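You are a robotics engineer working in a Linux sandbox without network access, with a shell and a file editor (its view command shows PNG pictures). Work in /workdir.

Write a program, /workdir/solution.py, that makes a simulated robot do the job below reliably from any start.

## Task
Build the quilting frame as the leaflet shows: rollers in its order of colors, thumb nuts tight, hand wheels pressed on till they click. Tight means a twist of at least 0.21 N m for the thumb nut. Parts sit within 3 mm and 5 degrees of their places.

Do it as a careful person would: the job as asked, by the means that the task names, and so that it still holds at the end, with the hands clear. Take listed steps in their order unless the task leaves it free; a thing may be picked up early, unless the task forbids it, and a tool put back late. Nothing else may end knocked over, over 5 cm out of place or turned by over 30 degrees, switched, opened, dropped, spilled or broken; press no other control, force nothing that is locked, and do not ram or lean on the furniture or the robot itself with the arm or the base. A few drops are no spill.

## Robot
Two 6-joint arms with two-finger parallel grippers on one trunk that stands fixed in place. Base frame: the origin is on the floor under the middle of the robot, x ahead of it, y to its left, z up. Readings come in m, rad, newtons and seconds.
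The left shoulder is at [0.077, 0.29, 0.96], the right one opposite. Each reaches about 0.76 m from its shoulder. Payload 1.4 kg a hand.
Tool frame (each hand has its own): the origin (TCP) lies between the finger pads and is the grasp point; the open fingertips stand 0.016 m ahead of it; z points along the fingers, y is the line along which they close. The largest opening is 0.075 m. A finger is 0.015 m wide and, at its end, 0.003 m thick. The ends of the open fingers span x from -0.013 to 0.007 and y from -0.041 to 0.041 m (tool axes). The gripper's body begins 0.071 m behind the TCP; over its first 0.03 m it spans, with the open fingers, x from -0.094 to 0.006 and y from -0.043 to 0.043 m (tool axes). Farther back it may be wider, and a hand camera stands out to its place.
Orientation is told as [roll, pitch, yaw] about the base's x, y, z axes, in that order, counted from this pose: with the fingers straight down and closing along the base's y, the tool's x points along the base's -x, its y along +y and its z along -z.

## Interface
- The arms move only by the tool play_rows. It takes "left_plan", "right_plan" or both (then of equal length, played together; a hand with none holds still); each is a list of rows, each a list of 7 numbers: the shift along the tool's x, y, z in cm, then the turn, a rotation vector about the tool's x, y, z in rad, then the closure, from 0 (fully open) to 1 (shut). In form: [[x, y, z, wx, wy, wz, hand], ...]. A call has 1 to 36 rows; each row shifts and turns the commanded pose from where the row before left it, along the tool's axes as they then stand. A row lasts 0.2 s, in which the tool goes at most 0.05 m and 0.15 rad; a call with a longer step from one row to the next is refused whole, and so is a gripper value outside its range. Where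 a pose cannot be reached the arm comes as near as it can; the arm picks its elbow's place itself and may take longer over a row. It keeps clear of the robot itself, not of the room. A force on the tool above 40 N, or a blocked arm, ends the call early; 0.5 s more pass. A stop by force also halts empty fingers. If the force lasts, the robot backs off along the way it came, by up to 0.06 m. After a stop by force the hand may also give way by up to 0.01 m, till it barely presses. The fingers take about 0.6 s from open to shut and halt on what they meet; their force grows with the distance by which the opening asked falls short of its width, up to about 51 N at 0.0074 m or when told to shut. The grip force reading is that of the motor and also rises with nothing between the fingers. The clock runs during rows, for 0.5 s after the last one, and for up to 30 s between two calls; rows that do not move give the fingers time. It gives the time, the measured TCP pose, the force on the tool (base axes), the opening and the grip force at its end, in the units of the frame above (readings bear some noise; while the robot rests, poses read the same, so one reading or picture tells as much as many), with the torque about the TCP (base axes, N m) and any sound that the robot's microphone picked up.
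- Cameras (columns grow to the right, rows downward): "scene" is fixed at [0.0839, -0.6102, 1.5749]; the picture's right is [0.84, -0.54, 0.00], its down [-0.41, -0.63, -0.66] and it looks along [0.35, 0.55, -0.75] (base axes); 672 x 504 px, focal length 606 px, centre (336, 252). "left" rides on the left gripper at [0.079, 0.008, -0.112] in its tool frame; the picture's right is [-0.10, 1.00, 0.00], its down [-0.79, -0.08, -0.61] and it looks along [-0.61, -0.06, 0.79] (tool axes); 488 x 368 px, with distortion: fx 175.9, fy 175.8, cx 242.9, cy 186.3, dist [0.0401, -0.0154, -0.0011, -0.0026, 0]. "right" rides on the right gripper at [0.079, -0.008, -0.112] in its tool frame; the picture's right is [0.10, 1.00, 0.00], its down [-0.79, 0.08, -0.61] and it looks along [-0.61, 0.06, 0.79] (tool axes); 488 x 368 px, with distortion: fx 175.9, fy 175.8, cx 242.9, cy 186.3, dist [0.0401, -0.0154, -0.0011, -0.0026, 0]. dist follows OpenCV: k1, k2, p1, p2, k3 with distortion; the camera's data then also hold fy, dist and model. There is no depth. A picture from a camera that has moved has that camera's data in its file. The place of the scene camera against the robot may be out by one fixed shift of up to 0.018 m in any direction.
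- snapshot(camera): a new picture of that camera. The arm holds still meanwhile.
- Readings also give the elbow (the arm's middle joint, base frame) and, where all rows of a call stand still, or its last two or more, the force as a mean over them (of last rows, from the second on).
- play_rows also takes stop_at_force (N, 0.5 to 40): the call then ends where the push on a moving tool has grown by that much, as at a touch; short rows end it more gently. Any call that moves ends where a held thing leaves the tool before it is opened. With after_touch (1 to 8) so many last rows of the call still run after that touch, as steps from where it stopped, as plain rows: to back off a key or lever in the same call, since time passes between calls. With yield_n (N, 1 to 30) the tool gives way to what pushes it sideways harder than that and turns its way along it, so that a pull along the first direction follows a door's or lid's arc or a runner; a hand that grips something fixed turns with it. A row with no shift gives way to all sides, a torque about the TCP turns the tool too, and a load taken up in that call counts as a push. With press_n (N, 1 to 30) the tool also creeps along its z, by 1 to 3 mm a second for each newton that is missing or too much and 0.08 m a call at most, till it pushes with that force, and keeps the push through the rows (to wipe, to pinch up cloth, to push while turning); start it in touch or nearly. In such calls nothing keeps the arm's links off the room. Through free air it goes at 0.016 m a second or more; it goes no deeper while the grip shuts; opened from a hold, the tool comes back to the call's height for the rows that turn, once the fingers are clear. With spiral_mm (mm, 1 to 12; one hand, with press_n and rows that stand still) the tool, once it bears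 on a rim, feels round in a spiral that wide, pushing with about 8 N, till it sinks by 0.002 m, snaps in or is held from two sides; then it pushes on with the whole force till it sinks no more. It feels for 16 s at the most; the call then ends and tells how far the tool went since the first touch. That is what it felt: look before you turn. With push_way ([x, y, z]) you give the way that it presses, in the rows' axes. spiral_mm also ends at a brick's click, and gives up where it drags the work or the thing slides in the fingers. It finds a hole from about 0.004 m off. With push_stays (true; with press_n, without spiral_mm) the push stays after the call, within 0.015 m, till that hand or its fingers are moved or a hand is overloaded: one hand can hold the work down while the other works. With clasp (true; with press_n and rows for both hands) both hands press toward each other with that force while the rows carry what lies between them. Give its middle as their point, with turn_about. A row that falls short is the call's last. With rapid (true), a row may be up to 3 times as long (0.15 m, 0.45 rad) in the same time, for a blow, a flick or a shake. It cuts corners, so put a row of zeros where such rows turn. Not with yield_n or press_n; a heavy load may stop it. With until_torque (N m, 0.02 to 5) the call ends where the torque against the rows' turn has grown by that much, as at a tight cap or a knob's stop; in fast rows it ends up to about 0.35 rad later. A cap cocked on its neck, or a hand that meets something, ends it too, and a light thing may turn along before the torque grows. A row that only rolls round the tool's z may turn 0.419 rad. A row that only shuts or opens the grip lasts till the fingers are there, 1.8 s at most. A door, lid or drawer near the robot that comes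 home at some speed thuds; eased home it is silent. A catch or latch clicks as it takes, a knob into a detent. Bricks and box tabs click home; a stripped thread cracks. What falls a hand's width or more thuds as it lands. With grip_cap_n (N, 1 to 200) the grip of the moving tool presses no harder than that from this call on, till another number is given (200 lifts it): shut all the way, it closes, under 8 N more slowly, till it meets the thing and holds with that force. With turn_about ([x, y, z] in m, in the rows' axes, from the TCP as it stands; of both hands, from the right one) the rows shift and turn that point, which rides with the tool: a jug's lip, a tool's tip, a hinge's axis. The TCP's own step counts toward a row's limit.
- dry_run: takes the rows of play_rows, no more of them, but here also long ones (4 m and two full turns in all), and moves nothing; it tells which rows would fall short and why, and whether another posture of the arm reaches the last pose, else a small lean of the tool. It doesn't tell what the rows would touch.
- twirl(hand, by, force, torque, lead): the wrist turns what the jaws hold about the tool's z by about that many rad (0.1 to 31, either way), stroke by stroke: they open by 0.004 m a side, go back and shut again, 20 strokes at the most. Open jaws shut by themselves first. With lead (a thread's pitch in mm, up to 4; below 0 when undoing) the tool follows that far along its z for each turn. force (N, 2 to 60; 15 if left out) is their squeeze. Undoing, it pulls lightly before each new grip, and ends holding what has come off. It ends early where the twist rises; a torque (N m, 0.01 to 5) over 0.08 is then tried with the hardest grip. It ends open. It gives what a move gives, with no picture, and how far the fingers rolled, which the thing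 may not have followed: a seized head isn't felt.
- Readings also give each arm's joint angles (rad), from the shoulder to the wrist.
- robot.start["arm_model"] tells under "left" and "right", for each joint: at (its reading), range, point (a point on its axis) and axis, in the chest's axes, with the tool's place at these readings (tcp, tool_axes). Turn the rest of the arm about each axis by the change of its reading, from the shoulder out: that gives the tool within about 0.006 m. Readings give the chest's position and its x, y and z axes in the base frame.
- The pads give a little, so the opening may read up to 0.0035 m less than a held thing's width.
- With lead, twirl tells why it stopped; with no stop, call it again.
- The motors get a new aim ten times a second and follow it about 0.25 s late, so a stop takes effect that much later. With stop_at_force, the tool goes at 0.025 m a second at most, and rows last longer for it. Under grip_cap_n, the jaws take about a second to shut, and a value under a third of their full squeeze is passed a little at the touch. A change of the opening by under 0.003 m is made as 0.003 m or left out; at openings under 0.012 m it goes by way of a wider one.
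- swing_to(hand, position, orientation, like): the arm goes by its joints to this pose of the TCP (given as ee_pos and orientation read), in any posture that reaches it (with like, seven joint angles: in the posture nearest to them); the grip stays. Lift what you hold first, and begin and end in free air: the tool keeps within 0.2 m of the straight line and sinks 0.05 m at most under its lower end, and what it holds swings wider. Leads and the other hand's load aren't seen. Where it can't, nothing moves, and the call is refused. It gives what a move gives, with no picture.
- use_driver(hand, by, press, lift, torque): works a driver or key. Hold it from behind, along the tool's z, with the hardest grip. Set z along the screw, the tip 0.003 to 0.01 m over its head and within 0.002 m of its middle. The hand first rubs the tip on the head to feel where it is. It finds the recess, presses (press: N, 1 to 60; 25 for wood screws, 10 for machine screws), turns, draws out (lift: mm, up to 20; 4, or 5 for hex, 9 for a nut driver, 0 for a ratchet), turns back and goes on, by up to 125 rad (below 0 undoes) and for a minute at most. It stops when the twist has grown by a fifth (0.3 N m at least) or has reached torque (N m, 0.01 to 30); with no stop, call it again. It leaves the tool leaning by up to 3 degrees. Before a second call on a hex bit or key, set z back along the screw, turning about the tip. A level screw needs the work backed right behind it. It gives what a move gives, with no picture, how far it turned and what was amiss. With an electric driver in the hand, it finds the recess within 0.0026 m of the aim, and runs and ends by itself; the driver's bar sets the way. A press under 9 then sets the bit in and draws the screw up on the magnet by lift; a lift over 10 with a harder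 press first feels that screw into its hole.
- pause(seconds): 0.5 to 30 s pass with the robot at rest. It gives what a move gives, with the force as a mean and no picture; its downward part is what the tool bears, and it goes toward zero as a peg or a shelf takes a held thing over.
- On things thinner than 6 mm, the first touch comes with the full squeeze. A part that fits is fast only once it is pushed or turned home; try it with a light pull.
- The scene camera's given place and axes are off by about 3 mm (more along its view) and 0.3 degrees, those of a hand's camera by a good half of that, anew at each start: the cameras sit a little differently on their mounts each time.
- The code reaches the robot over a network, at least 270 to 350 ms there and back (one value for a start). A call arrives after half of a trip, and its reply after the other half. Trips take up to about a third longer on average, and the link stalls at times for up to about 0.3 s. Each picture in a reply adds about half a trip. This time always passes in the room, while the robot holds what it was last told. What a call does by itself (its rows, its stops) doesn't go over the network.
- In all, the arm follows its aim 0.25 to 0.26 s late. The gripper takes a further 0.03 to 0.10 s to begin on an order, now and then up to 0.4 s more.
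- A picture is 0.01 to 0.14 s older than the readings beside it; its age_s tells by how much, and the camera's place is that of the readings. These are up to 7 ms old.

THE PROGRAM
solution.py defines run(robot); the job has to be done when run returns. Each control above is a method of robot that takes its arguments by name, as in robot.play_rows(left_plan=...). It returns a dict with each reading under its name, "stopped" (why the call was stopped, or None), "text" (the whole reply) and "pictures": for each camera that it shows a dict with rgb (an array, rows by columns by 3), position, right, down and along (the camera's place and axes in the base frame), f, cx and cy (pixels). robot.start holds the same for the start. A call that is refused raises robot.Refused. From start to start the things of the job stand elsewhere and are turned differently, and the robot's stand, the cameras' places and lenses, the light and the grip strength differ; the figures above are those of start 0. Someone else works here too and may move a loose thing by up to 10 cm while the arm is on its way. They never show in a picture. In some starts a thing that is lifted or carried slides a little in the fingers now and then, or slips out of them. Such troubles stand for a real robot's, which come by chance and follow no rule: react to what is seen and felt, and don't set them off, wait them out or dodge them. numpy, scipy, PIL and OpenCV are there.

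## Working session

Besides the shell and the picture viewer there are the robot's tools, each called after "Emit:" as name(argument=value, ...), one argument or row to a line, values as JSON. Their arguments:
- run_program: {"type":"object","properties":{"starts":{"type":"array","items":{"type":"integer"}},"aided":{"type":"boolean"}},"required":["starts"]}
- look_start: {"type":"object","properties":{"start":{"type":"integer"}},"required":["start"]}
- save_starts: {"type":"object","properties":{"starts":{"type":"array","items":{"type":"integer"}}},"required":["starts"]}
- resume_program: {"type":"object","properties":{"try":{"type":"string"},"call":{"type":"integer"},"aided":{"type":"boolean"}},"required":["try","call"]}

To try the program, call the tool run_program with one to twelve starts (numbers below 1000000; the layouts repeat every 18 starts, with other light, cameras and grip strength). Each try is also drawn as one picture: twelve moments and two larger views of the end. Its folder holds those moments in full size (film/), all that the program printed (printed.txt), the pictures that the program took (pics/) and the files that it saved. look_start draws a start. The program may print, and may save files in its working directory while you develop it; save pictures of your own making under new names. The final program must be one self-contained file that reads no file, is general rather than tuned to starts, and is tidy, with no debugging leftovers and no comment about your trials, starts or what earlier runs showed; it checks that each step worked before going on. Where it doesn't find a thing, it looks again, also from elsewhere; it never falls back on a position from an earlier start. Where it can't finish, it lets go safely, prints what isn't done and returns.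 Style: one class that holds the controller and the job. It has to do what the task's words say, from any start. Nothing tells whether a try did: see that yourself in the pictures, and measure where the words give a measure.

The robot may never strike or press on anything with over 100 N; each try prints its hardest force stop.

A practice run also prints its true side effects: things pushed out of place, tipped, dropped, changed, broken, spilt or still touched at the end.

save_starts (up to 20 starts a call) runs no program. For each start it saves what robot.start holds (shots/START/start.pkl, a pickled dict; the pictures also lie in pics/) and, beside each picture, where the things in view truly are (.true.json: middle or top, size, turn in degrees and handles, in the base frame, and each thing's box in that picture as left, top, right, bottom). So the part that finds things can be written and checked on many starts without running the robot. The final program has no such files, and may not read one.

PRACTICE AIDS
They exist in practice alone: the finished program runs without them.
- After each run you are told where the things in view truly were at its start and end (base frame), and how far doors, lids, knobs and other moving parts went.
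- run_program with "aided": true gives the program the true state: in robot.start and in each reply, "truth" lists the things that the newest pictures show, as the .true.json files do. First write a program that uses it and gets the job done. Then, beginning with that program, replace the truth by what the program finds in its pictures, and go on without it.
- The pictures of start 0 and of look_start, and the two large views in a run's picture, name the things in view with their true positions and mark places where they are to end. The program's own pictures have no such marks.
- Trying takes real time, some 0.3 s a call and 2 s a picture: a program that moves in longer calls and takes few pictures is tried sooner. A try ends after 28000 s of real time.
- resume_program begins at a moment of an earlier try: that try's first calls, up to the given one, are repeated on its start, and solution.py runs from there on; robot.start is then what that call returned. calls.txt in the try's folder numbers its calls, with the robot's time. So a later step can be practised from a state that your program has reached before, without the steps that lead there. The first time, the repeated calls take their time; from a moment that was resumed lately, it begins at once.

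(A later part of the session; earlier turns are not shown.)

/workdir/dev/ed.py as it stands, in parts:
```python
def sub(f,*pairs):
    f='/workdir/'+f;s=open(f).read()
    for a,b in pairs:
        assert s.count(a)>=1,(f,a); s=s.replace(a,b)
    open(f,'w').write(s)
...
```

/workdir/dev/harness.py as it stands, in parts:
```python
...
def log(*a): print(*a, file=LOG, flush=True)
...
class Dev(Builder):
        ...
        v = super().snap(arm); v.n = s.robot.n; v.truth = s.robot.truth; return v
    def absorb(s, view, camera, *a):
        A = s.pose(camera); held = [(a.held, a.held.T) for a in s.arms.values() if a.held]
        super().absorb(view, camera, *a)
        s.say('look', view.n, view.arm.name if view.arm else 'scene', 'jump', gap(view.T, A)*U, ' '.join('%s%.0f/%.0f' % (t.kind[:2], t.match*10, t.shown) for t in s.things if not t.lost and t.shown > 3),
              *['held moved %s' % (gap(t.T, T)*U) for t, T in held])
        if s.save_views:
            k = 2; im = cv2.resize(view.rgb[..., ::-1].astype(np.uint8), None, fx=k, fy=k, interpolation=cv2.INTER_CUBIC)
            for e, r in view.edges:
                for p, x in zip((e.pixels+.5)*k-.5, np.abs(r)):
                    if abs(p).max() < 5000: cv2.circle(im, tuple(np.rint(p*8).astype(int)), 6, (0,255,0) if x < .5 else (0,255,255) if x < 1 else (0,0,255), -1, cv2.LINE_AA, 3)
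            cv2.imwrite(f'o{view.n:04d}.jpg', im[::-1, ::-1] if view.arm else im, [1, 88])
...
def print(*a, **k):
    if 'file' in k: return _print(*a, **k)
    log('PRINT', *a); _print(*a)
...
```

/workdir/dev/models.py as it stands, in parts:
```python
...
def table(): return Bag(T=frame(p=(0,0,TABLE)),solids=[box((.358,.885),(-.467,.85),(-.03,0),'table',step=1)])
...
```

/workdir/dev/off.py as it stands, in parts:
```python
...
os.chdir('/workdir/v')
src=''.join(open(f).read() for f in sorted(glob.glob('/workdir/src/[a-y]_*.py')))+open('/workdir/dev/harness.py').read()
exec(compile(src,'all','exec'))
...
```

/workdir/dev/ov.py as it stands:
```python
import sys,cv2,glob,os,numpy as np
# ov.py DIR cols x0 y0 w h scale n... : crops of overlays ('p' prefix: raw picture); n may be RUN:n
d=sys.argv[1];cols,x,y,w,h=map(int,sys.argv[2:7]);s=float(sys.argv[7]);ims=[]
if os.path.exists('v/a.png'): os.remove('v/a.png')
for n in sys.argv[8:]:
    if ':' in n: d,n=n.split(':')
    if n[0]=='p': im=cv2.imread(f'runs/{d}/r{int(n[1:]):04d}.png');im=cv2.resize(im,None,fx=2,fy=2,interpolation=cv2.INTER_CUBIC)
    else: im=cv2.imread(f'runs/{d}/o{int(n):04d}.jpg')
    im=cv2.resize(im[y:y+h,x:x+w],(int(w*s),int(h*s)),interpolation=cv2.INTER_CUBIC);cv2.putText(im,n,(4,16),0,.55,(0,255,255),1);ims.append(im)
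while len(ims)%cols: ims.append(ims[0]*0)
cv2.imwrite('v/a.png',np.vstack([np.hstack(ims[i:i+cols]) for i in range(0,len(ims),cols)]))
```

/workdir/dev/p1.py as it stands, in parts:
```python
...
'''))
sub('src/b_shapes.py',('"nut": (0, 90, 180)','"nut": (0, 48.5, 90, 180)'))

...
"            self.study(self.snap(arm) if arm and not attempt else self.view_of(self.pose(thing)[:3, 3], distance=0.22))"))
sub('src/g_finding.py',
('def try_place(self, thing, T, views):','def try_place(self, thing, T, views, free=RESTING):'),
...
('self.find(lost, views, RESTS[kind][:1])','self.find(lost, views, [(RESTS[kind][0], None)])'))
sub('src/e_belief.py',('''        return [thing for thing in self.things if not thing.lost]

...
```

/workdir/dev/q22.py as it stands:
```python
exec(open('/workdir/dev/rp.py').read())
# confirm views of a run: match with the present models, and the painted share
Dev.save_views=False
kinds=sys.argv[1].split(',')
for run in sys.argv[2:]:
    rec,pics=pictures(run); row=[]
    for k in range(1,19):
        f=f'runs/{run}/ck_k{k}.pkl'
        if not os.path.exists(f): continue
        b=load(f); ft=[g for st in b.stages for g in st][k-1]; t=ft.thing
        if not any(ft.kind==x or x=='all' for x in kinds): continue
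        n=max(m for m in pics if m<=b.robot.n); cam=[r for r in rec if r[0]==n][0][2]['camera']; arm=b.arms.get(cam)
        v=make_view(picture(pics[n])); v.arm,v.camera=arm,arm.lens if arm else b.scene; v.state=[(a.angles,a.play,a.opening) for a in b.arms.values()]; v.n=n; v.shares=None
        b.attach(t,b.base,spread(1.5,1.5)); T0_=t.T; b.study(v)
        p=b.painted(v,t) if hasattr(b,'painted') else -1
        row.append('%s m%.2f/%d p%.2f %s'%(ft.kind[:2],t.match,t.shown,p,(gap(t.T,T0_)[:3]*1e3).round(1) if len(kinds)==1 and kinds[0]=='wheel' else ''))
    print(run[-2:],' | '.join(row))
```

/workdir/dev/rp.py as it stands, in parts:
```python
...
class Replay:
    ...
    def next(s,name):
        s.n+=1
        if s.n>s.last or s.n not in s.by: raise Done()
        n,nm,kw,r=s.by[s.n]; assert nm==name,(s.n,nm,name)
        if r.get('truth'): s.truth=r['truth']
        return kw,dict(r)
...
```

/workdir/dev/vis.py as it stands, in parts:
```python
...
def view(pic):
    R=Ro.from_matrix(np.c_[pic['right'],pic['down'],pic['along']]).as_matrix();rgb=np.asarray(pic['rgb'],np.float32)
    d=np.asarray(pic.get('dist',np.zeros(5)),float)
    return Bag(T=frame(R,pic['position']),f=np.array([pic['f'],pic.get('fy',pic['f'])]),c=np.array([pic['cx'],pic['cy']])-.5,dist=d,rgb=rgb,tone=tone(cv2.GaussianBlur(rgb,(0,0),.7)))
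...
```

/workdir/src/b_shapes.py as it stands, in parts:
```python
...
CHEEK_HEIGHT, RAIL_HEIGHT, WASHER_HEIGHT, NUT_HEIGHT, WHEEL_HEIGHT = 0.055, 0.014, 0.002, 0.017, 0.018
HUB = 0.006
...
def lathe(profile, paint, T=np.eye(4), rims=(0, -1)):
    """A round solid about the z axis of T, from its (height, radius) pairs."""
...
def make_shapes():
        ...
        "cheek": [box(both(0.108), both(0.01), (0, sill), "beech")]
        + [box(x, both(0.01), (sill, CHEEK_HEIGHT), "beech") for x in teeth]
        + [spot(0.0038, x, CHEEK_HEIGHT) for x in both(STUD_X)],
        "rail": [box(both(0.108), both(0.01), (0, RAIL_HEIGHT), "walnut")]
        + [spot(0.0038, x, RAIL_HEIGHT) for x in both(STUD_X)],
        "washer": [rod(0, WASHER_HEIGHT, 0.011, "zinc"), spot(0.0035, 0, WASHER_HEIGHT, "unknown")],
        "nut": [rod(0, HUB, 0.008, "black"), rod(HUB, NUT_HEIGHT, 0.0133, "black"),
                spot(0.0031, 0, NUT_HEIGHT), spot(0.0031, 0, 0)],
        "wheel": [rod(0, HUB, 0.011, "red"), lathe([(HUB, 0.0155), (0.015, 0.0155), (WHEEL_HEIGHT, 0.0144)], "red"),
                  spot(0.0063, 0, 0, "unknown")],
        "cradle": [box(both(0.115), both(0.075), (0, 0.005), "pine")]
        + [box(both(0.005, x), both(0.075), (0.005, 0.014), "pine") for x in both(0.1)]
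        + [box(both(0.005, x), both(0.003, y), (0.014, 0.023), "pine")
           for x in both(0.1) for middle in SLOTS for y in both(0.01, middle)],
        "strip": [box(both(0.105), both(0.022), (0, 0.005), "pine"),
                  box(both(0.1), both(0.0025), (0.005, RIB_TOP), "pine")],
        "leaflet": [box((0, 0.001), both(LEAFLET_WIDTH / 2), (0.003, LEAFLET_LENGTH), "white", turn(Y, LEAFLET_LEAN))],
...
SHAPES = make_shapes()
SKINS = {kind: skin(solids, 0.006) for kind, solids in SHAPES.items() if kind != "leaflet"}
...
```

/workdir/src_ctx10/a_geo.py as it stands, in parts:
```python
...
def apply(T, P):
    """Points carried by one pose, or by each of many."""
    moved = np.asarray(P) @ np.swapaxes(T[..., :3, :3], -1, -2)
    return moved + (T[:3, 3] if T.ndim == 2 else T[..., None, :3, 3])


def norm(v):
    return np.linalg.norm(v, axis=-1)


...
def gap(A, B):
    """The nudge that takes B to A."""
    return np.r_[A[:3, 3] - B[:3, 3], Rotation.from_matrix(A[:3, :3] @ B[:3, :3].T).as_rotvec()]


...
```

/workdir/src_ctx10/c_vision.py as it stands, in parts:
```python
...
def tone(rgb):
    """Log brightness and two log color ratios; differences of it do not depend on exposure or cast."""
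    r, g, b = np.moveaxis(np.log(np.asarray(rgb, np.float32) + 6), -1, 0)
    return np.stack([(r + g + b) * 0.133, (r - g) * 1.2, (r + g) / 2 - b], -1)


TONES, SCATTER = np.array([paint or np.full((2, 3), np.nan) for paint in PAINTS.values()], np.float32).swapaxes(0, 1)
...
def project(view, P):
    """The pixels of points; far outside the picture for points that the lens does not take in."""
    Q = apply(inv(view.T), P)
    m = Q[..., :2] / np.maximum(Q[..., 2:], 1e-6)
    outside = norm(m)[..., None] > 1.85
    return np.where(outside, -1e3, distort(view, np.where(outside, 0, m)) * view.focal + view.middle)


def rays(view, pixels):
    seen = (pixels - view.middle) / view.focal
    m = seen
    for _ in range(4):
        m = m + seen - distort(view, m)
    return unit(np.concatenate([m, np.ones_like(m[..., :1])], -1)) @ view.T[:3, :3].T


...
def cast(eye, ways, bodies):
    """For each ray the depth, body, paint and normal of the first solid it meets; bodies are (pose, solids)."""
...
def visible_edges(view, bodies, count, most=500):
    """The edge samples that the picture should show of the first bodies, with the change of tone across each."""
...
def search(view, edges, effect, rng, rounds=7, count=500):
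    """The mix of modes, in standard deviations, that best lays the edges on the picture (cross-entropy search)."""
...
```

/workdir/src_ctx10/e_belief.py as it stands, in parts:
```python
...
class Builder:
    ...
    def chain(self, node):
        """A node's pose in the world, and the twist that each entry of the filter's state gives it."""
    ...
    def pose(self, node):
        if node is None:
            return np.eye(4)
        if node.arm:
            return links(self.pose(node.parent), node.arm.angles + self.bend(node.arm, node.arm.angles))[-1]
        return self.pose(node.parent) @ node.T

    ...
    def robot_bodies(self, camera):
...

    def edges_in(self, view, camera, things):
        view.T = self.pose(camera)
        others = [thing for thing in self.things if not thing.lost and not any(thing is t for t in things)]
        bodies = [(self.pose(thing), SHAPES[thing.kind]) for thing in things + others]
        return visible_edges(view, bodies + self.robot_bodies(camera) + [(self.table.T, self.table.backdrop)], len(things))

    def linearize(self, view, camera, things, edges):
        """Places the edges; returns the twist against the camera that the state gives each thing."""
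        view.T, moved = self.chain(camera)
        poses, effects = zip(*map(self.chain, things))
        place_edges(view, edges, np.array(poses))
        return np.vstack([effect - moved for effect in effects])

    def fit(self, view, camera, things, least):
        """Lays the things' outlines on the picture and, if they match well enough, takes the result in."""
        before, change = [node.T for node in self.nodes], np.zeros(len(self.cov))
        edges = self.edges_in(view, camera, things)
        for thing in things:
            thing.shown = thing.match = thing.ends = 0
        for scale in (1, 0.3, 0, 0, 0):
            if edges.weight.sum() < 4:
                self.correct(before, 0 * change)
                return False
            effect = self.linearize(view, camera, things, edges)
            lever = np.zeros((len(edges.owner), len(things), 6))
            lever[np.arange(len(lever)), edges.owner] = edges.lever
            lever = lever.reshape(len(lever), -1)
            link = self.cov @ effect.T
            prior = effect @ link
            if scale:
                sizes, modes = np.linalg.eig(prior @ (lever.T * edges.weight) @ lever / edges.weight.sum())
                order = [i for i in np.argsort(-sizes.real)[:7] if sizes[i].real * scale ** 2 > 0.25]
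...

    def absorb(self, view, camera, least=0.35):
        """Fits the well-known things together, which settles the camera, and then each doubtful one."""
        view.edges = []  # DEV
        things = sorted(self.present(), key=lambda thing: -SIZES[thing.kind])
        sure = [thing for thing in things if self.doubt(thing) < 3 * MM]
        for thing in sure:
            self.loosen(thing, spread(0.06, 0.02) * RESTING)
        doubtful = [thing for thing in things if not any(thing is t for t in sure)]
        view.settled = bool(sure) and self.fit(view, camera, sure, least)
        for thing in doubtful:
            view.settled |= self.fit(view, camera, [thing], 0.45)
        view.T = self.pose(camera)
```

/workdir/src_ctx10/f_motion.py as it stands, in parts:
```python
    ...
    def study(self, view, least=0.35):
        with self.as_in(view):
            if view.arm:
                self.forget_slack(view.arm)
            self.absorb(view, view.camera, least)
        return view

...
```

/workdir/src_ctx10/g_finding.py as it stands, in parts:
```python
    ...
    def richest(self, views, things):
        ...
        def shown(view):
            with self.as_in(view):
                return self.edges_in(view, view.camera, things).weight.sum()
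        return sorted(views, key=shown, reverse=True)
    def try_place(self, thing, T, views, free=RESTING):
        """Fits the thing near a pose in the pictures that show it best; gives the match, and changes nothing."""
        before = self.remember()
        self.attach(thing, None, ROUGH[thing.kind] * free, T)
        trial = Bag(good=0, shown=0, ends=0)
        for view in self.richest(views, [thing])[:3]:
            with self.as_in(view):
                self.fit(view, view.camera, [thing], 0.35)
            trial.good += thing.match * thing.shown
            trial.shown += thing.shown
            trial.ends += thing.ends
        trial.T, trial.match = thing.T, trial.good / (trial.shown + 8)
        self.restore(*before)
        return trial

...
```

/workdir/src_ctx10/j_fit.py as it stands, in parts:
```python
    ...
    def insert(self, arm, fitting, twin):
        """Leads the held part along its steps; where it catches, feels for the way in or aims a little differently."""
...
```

View /workdir/v/a.png

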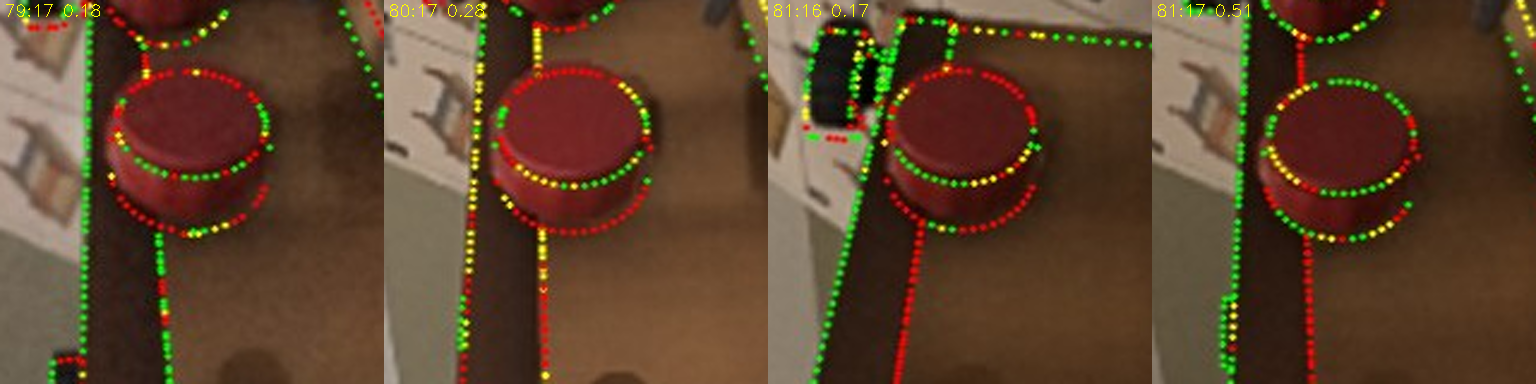

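```bash
cd /workdir && python3 - <<'E'
import sys; sys.path.insert(0,'dev')
from ed import *
sub('src/b_shapes.py',('lathe([(HUB, 0.0155), (0.015, 0.0155), (WHEEL_HEIGHT, 0.0144)], "red")','lathe([(HUB, 0.0158), (0.0155, 0.0158), (WHEEL_HEIGHT, 0.0146)], "red")'))
sub('src/e_belief.py',
('''    def edges_in(self, view, camera, things):
        view.T = self.pose(camera)
        others = [thing for thing in self.things if not thing.lost and not any(thing is t for t in things)]
        bodies = [(self.pose(thing), SHAPES[thing.kind]) for thing in things + others]
        return visible_edges(view, bodies + self.robot_bodies(camera) + [(self.table.T, self.table.backdrop)], len(things))
''','''    def bodies_in(self, view, things):
        """All that a picture may show, these things first."""
        view.T = self.pose(view.camera)
        others = [thing for thing in self.things if not thing.lost and not any(thing is t for t in things)]
        bodies = [(self.pose(thing), SHAPES[thing.kind]) for thing in things + others]
        return bodies + self.robot_bodies(view.camera) + [(self.table.T, self.table.backdrop)]

    def edges_in(self, view, things):
        return visible_edges(view, self.bodies_in(view, things), len(things))

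    def painted(self, view, thing):
        """How many of the pixels where a thing should be show its own paint, and how many the paint behind it."""
        bodies = self.bodies_in(view, [thing])
        corners = project(view, apply(bodies[0][0], SKINS[thing.kind]))
        low, high = np.clip([corners.min(0) - 10, corners.max(0) + 10], 0, view.size - 1).astype(int)
        columns, rows = np.mgrid[low[0]:high[0] + 1, low[1]:high[1] + 1].reshape(2, -1)
        ways, tones = rays(view, np.c_[columns, rows]), view.tone[rows, columns]
        (_, body, paint, _), (_, _, behind, _) = (cast(view.T[:3, 3], ways, bodies[first:]) for first in (0, 1))
        own, other = ((tones - TONES[paints]) * (0.5, 1, 1) for paints in (paint, behind))
        tint = np.median(np.vstack([other[(body != 0) & np.isfinite(other[:, 0])], np.zeros(3)]), 0)
        telling = (body == 0) & (norm(own - other) > 0.2)
        count = np.sum(norm(own - tint)[telling] < norm(other - tint)[telling])
        return count, telling.sum() - count
'''),
('def linearize(self, view, camera, things, edges):','def linearize(self, view, things, edges):'),
('view.T, moved = self.chain(camera)','view.T, moved = self.chain(view.camera)'),
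('def fit(self, view, camera, things, least):','def fit(self, view, things, least):'),
('self.edges_in(view, camera, things)','self.edges_in(view, things)'),
('self.linearize(view, camera, things, edges)','self.linearize(view, things, edges)'),
('def absorb(self, view, camera, least=0.35):','def absorb(self, view, least):'),
('''        view.settled = bool(sure) and self.fit(view, camera, sure, least)
        for thing in doubtful:
            view.settled |= self.fit(view, camera, [thing], 0.45)
        view.T = self.pose(camera)
''','''        if sure:
            self.fit(view, sure, least)
        for thing in doubtful:
            self.fit(view, [thing], 0.45)
        view.T = self.pose(view.camera)
'''))
sub('src/f_motion.py',('self.absorb(view, view.camera, least)','self.absorb(view, least)'))
sub('src/g_finding.py',('self.edges_in(view, view.camera, things)','self.edges_in(view, things)'),('self.fit(view, view.camera, [thing], 0.35)','self.fit(view, [thing], 0.35)'))
sub('dev/harness.py',('def absorb(s, view, camera, *a):\n        A = s.pose(camera)','def absorb(s, view, *a):\n        A = s.pose(view.camera)'),('super().absorb(view, camera, *a)','super().absorb(view, *a)'))
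sub('dev/q22.py',("p=b.painted(v,t) if hasattr(b,'painted') else -1","p=b.painted(v,t)"),("'%s m%.2f/%d p%.2f %s'%(ft.kind[:2],t.match,t.shown,p,(gap(t.T,T0_)[:3]*1e3).round(1) if len(kinds)==1 and kinds[0]=='wheel' else '')","'%s %.2f/%d %.2f/%d'%(ft.kind[:2],t.match,t.shown,p[0]/max(1,sum(p)),sum(p))"))
E
grep -n "settled\|absorb\|edges_in\|\.fit(" src/*.py dev/dry.py dev/sv.py | grep -v "^src/e_" ; python3 dev/q22.py washer,wheel 029_start7{2,3,4,5,6,8,9} 029_start8{0,1,2}
```

```text
src/f_motion.py:204:            self.absorb(view, least)
src/g_finding.py:103:                return self.edges_in(view, things).weight.sum()
src/g_finding.py:113:                self.fit(view, [thing], 0.35)
72 wa 0.62/23 0.85/238 | wa 0.19/25 0.13/300 | wa 0.52/23 0.83/295 | wa 0.67/17 0.91/279
73 wa 0.69/24 0.84/222 | wa 0.32/23 0.07/250 | wa 0.78/17 0.96/275 | wa 0.82/19 0.93/278 | wh 0.63/34 0.95/916 | wh 0.64/31 0.95/895 | wh 0.55/33 0.97/912
74 wa 0.69/18 0.88/276 | wa 0.74/22 0.85/257 | wa 0.83/18 0.95/288 | wa 0.72/18 0.97/285 | wh 0.59/32 0.95/928 | wh 0.56/33 0.93/908 | wh 0.59/32 0.94/895
75 wa 0.32/14 0.09/178 | wa 0.60/22 0.84/230 | wa 0.80/20 0.98/272 | wa 0.64/15 0.96/272 | wh 0.38/29 0.93/691 | wh 0.58/17 0.88/419 | wh 0.71/17 0.81/359
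76 wa 0.68/17 0.88/270 | wa 0.70/24 0.77/205 | wa 0.91/20 1.00/261 | wa 0.76/16 0.96/285 | wh 0.53/29 0.95/694 | wh 0.59/33 0.94/878 | wh 0.47/34 0.86/656
78 wa 0.68/18 0.86/269 | wa 0.61/23 0.71/227 | wa 0.90/24 1.00/264 | wa 0.69/15 0.99/277
79 wa 0.60/18 0.88/271 | wa 0.73/16 0.97/173 | wa 0.90/20 1.00/267 | wa 0.77/15 0.96/280 | wh 0.46/27 0.91/639 | wh 0.17/33 0.91/945 | wh 0.61/32 0.94/908
80 wa 0.47/16 0.93/240 | wa 0.22/25 0.17/278 | wa 0.91/23 1.00/256 | wa 0.62/17 0.97/271 | wh 0.41/32 0.93/924 | wh 0.25/34 0.87/915 | wh 0.59/33 0.96/937
81 wa 0.49/17 0.93/279 | wa 0.50/21 0.91/295 | wa 0.89/23 1.00/289 | wa 0.89/26 1.00/268 | wh 0.22/32 0.86/896 | wh 0.48/33 0.93/882 | wh 0.62/33 0.97/876
82 wa 0.46/18 0.91/248 | wa 0.39/18 0.28/179 | wa 0.84/20 1.00/257 | wa 0.65/17 1.00/269 | wh 0.39/35 0.82/981 | wh 0.33/34 0.89/965
```

```bash
cd /workdir && time python3 dev/q22.py cheek,orange,white,blue,rail,nut 029_start7{3,4,6,8} 029_start8{1,3} | cut -c1-330
```

```text
73 ch 0.83/84 0.99/2141 | ch 0.54/157 0.90/69 | or 0.91/112 0.93/4295 | wh 0.85/116 1.00/4365 | bl 0.93/106 0.96/4390 | ra 0.53/84 0.93/3785 | ra 0.50/115 0.95/4783 | nu 0.55/40 0.93/614 | nu 0.71/36 0.82/598 | nu 0.51/35 0.93/608 | nu 0.41/36 0.52/343
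74 ch 0.83/84 0.98/978 | ch 0.66/156 0.00/0 | or 0.89/86 0.97/4736 | wh 0.78/95 1.00/4682 | bl 0.92/93 0.98/4666 | ra 0.72/86 0.96/3563 | ra 0.51/115 0.93/4261 | nu 0.56/39 0.93/656 | nu 0.55/34 0.83/584 | nu 0.36/37 0.87/634 | nu 0.51/35 0.88/415
76 ch 0.79/91 0.98/2114 | ch 0.45/145 0.88/116 | or 0.92/72 0.97/4952 | wh 0.82/89 1.00/4698 | bl 0.92/66 0.97/4716 | ra 0.67/100 0.94/3926 | ra 0.52/122 0.89/4454 | nu 0.54/41 0.92/543 | nu 0.62/37 0.77/641 | nu 0.45/44 0.89/708 | nu 0.41/36 0.76/379
78 ch 0.75/94 0.96/1234 | ch 0.65/152 0.92/88 | or 0.94/54 0.97/5758 | wh 0.72/75 1.00/5783 | bl 0.96/71 0.97/5857 | ra 0.57/76 0.96/4299 | ra 0.61/114 0.95/4813 | nu 0.58/40 0.93/648 | nu 0.48/35 0.75/609 | nu 0.38/38 0.87/670
81 ch 0.80/93 0.99/376 | ch 0.55/155 1.00/9 | or 0.89/75 0.97/4818 | wh 0.65/72 1.00/4749 | bl 0.95/70 0.98/4691 | ra 0.70/88 0.92/3645 | ra 0.55/121 0.87/4146 | nu 0.50/39 0.87/662 | nu 0.48/37 0.77/621 | nu 0.37/35 0.91/635 | nu 0.45/35 0.62/332
83 ch 0.29/127 0.68/93 | ch 0.43/197 0.76/114 | or 0.91/140 0.98/4092 | wh 0.89/114 1.00/4627 | bl 0.94/139 0.97/4214 | ra 0.31/113 0.96/4733 | ra 0.45/104 0.82/4727
real	0m25.784s
user	0m44.232s
sys	0m0.748s
```

```bash
cd /workdir && python3 - <<'E'
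import re,glob
for f in sorted(glob.glob('runs/029_start*/log.txt')):
    L=open(f).read().split('\n')
    for i,l in enumerate(L):
        if 'PUT washer' in l and '[0.093' in l.replace('[ ','['):
            j=next((j for j in range(i+1,len(L)) if 'SEATED' in L[j] or 'Mishap' in L[j]),None)
            if j is None: continue
            seg=L[i:j]; ks=[k for k,s in enumerate(seg) if 'HELD' in s]
            if not ks: continue
            take=[s for s in seg if 'TAKE' in s][-1].split(); o=[]
            for s in seg[ks[-1]:]:
                if 'steer' in s:
                    e=re.search(r'err \[([^]]*)\]',s).group(1).split(); F=eval(re.search(r'F (\[[^]]*\])',s).group(1)); o.append('(%.0f,%.0f,%.1f|%.0f)'%(float(e[0]),float(e[1]),float(e[2]),F[2]))
                elif 'catches' in s: o.append('C')
            print(f[14:16],[t for t in take if t in('left','right')][0][0],take[-1],*o[1:])
E
```

```text
72 l 50 (-1,0,-0.0|2) (-0,1,-0.9|2) (-0,1,-1.4|2) (-0,0,0.4|1) (0,0,-0.1|2) (0,0,0.3|2) (0,1,0.3|2)
72 l 50 (-0,1,-5.2|-0) (0,-0,-0.7|-1) (0,-0,0.7|-0) (0,-1,3.3|1) (1,-1,4.2|3) (2,-2,6.6|3) C
73 l 50 (1,-0,0.4|2) (1,0,0.3|2) (-0,0,-0.1|1) (1,-0,1.1|2) (2,-1,0.7|0) (1,-1,1.4|2) (1,-0,1.9|3)
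73 l 50 (0,-0,0.4|1) (2,-0,2.3|1) (0,0,0.7|1) (0,0,0.9|1) (2,-2,3.2|3) (4,-4,6.0|5) C
74 l 40 (1,-1,2.0|2) (0,1,-0.3|2) (2,-0,1.4|1) (0,0,1.0|1) (1,-0,-0.7|2) (1,-1,1.9|1) (1,1,-1.0|0)
74 l 50 (-1,0,1.8|3) (-0,1,-0.9|1) (-0,1,-0.6|-0) (0,0,0.7|2) (0,-1,0.1|2) (-0,-1,-1.8|1) (-0,-1,-0.8|2)
75 l 35 (-1,-1,2.3|1) (2,-0,3.5|-1) (-1,1,-0.4|-0) (-0,1,-0.7|-0) (2,-1,3.1|3) (2,-1,5.0|6) (4,-1,7.1|5) C
75 l 50 (0,1,0.0|1) (1,1,0.2|2) (0,0,-0.8|1) (0,-0,1.7|2) (0,-1,0.8|3) (0,-1,1.0|3) (0,-1,-0.7|2)
76 l 35 (1,0,-0.6|-0) (1,1,1.8|1) (0,1,-0.6|3) (0,0,1.1|1) (2,-0,3.6|9) (0,-0,1.3|2) (1,-0,1.0|-0)
76 l 50 (0,0,-0.3|1) (2,1,1.6|1) (1,0,0.7|1) (2,-0,1.0|2) (3,-2,4.9|1) (4,-2,6.0|5) C
78 l 30 (-1,-1,-1.8|1) (0,-0,0.4|0) (-0,-0,-2.3|1) (1,-1,1.5|-0) (-1,0,0.9|1) (0,-0,-1.7|1) (0,-0,0.5|-1)
78 l 50 (-0,0,-0.3|2) (1,1,0.7|1) (1,1,0.6|-0) (-0,0,1.6|2) (0,-0,-0.2|1) (0,-1,2.7|1) (1,0,0.3|4)
79 l 30 (-1,0,-3.3|2) (0,0,1.0|1) (0,-0,0.3|-0) (0,-0,0.3|0) (1,-1,0.3|2) (1,-0,0.2|3) (2,0,0.9|-1)
79 l 50 (-1,0,-1.4|1) (-2,-0,-0.9|-2) (-0,-1,1.0|0) (0,-1,1.2|-0) (1,-2,1.2|2) (1,-1,1.3|2) (2,-1,1.5|1)
80 l 35 (-1,0,-1.9|0) (0,-0,-0.2|-1) (-1,0,1.5|2) (-0,0,-0.3|1) (-0,0,-1.6|1) (0,-0,1.5|2) (0,0,1.5|3)
80 l 50 (0,0,0.3|3) (1,0,1.3|2) (1,1,1.5|2) (2,-1,1.6|3) (4,-4,4.4|6) (4,-4,7.2|1) C
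81 l 30 (-0,-0,0.1|-1) (1,-1,0.3|2) (0,-0,-2.3|1) (1,-0,-0.5|-1) (-0,-0,-0.7|1) (0,0,-0.3|1) (1,0,-2.0|1)
81 l 45 (-0,0,-0.1|1) (2,-1,2.5|0) (0,-1,2.2|2) (0,-1,1.3|2) (0,-2,0.4|1) (-0,-1,-0.0|-0) (0,-1,1.3|1)
82 l 30 (1,-0,2.9|1) (1,0,2.1|0) (1,0,0.6|1) (4,-1,1.8|-0) (3,-1,3.2|4) (3,-1,5.1|8) C
82 l 50 (3,-1,1.9|-0) (2,1,1.7|0) (1,0,-1.0|2) (2,-2,2.6|2) (3,-2,3.8|4) (3,-2,6.4|4) C
```

```bash
cd /workdir && python3 dev/q18.py washer 029 | sed -E 's/errs.*\] ?(C?)$/\1/' | cut -c1-120; cat dev/q19.py | head -20
```

```text
72 ['0.093', '0.1'] left 50 bel-true [ 0.4 -0.4] last air [-1.  1.] z 0.846 
72 ['0.093', '-0.1'] left 50 bel-true [  8.4 -10.6] last air [-8.  9.] z 0.846 C
72 ['-0.093', '0.1'] left 50 bel-true [ 1.4 -0.6] last air [-1.  0.] z 0.847 
72 ['-0.093', '-0.1'] left 30 bel-true [-0.4  1.4] last air [ 1. -2.] z 0.849 
73 ['0.093', '0.1'] left 50 bel-true [ 1.4 -1.5] last air [-2.  1.] z 0.846 
73 ['0.093', '-0.1'] left 50 bel-true [ 8.  -6.8] last air [-8.  7.] z 0.846 C
73 ['-0.093', '0.1'] left 20 bel-true [ 1.1 -1.1] last air [0. 2.] z 0.848 C
73 ['-0.093', '-0.1'] left 30 bel-true [ 1.2 -1.1] last air [-1.  1.] z 0.846 
74 ['0.093', '0.1'] left 40 bel-true [-0.  -1.3] last air [1. 1.] z 0.848 
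74 ['0.093', '-0.1'] left 50 bel-true [-0.4 -1.3] last air [0. 2.] z 0.846 
74 ['-0.093', '0.1'] left 25 bel-true [ 0.9 -0.3] last air [-1.  0.] z 0.848 
74 ['-0.093', '-0.1'] left 20 bel-true [-0.9 -1.4] last air [0. 1.] z 0.848 
75 no final
75 ['0.093', '-0.1'] left 50 bel-true [-1.  -2.4] last air [1. 2.] z 0.846 
75 ['-0.093', '0.1'] left 20 bel-true [0.3 0.4] last air [0. 0.] z 0.847 
75 ['-0.093', '-0.1'] left 30 bel-true [-0.9 -1.2] last air [1. 1.] z 0.846 
76 ['0.093', '0.1'] left 35 bel-true [ 0.1 -1.6] last air [0. 2.] z 0.846 
76 ['0.093', '-0.1'] left 50 bel-true [ 0.4 -2.1] last air [0. 3.] z 0.847 C
76 ['-0.093', '0.1'] left 0 bel-true [ 0.1 -1.1] last air [3. 0.] z 0.848 
76 ['-0.093', '-0.1'] left 25 bel-true [ 0.5 -1.6] last air [1. 2.] z 0.847 C
78 ['0.093', '0.1'] left 30 bel-true [0.2 0.3] last air [ 1. -1.] z 0.846 
78 ['0.093', '-0.1'] left 50 bel-true [ 0.4 -1.2] last air [0. 2.] z 0.847 
78 ['-0.093', '0.1'] left 0 bel-true [1.  0.1] last air [ 1. -1.] z 0.848 
78 ['-0.093', '-0.1'] left 25 bel-true [-1.  -0.6] last air [ 2. -2.] z 0.846 
79 ['0.093', '0.1'] left 30 bel-true [ 0.7 -1.1] last air [-1.  1.] z 0.847 
79 ['0.093', '-0.1'] left 50 bel-true [ 1.3 -1.5] last air [-2.  0.] z 0.847 
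79 ['-0.093', '0.1'] left 5 bel-true [-0.4  1. ] last air [ 1. -1.] z 0.848 
79 ['-0.093', '-0.1'] left 25 bel-true [ 0.6 -1.1] last air [-1.  0.] z 0.847 
80 ['0.093', '0.1'] left 35 bel-true [0.5 0.1] last air [-1.  0.] z 0.85 
80 ['0.093', '-0.1'] left 50 bel-true [12.8 -0.9] last air [-12.   1.] z 0.847 C
80 ['-0.093', '0.1'] left 0 bel-true [1.  0.4] last air [ 0. -1.] z 0.847 
80 ['-0.093', '-0.1'] left 30 bel-true [0.1 0.5] last air [ 1. -1.] z 0.846 
81 ['0.093', '0.1'] left 30 bel-true [ 0.3 -0.5] last air [2. 0.] z 0.85 
81 ['0.093', '-0.1'] left 45 bel-true [-0.9 -2.4] last air [2. 2.] z 0.849 
81 ['-0.093', '0.1'] left 0 bel-true [ 0.4 -1.1] last air [-1.  2.] z 0.847 C
81 ['-0.093', '-0.1'] left 0 bel-true [-0.2  0.1] last air [0. 0.] z 0.847 
82 ['0.093', '0.1'] left 30 bel-true [-0.  -0.6] last air [ 4. -1.] z 0.846 C
82 ['0.093', '-0.1'] left 50 bel-true [13.6 -2.1] last air [-12.   3.] z 0.85 C
82 ['-0.093', '0.1'] left 5 bel-true [0.3 0.7] last air [ 0. -1.] z 0.847 
82 ['-0.093', '-0.1'] left 25 bel-true [-0.5  0.4] last air [0. 0.] z 0.847 
[ 0.2 -0.7] [0.7 0.9]
import re,sys
# q19 kind nth run... : call number of the look before entry
kind,nth=sys.argv[1],int(sys.argv[2]); out=[]
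for run in sys.argv[3:]:
    L=open(f'runs/{run}/log.txt').read().split('\n'); i=[i for i,l in enumerate(L) if 'PUT '+kind in l][nth]
    k=next(k for k in range(i,len(L)) if 'HELD' in L[k]); s=next(j for j in range(k,len(L)) if 'steer' in L[j]); j=next(j for j in range(s,len(L)) if ' look ' in L[j])
    out.append(run+':'+L[j].split(' look ')[1].split()[0])
print(*out)
```

```bash
cd /workdir && a=$(python3 dev/q19.py washer 1 029_start72 029_start73 029_start75 029_start76 029_start80 029_start82 029_start81 029_start78); echo $a; python3 dev/ov.py x 4 430 370 120 120 3.2 $a
```

```text
029_start72:321 029_start73:342 029_start75:342 029_start76:452 029_start80:345 029_start82:333 029_start81:322 029_start78:339
```

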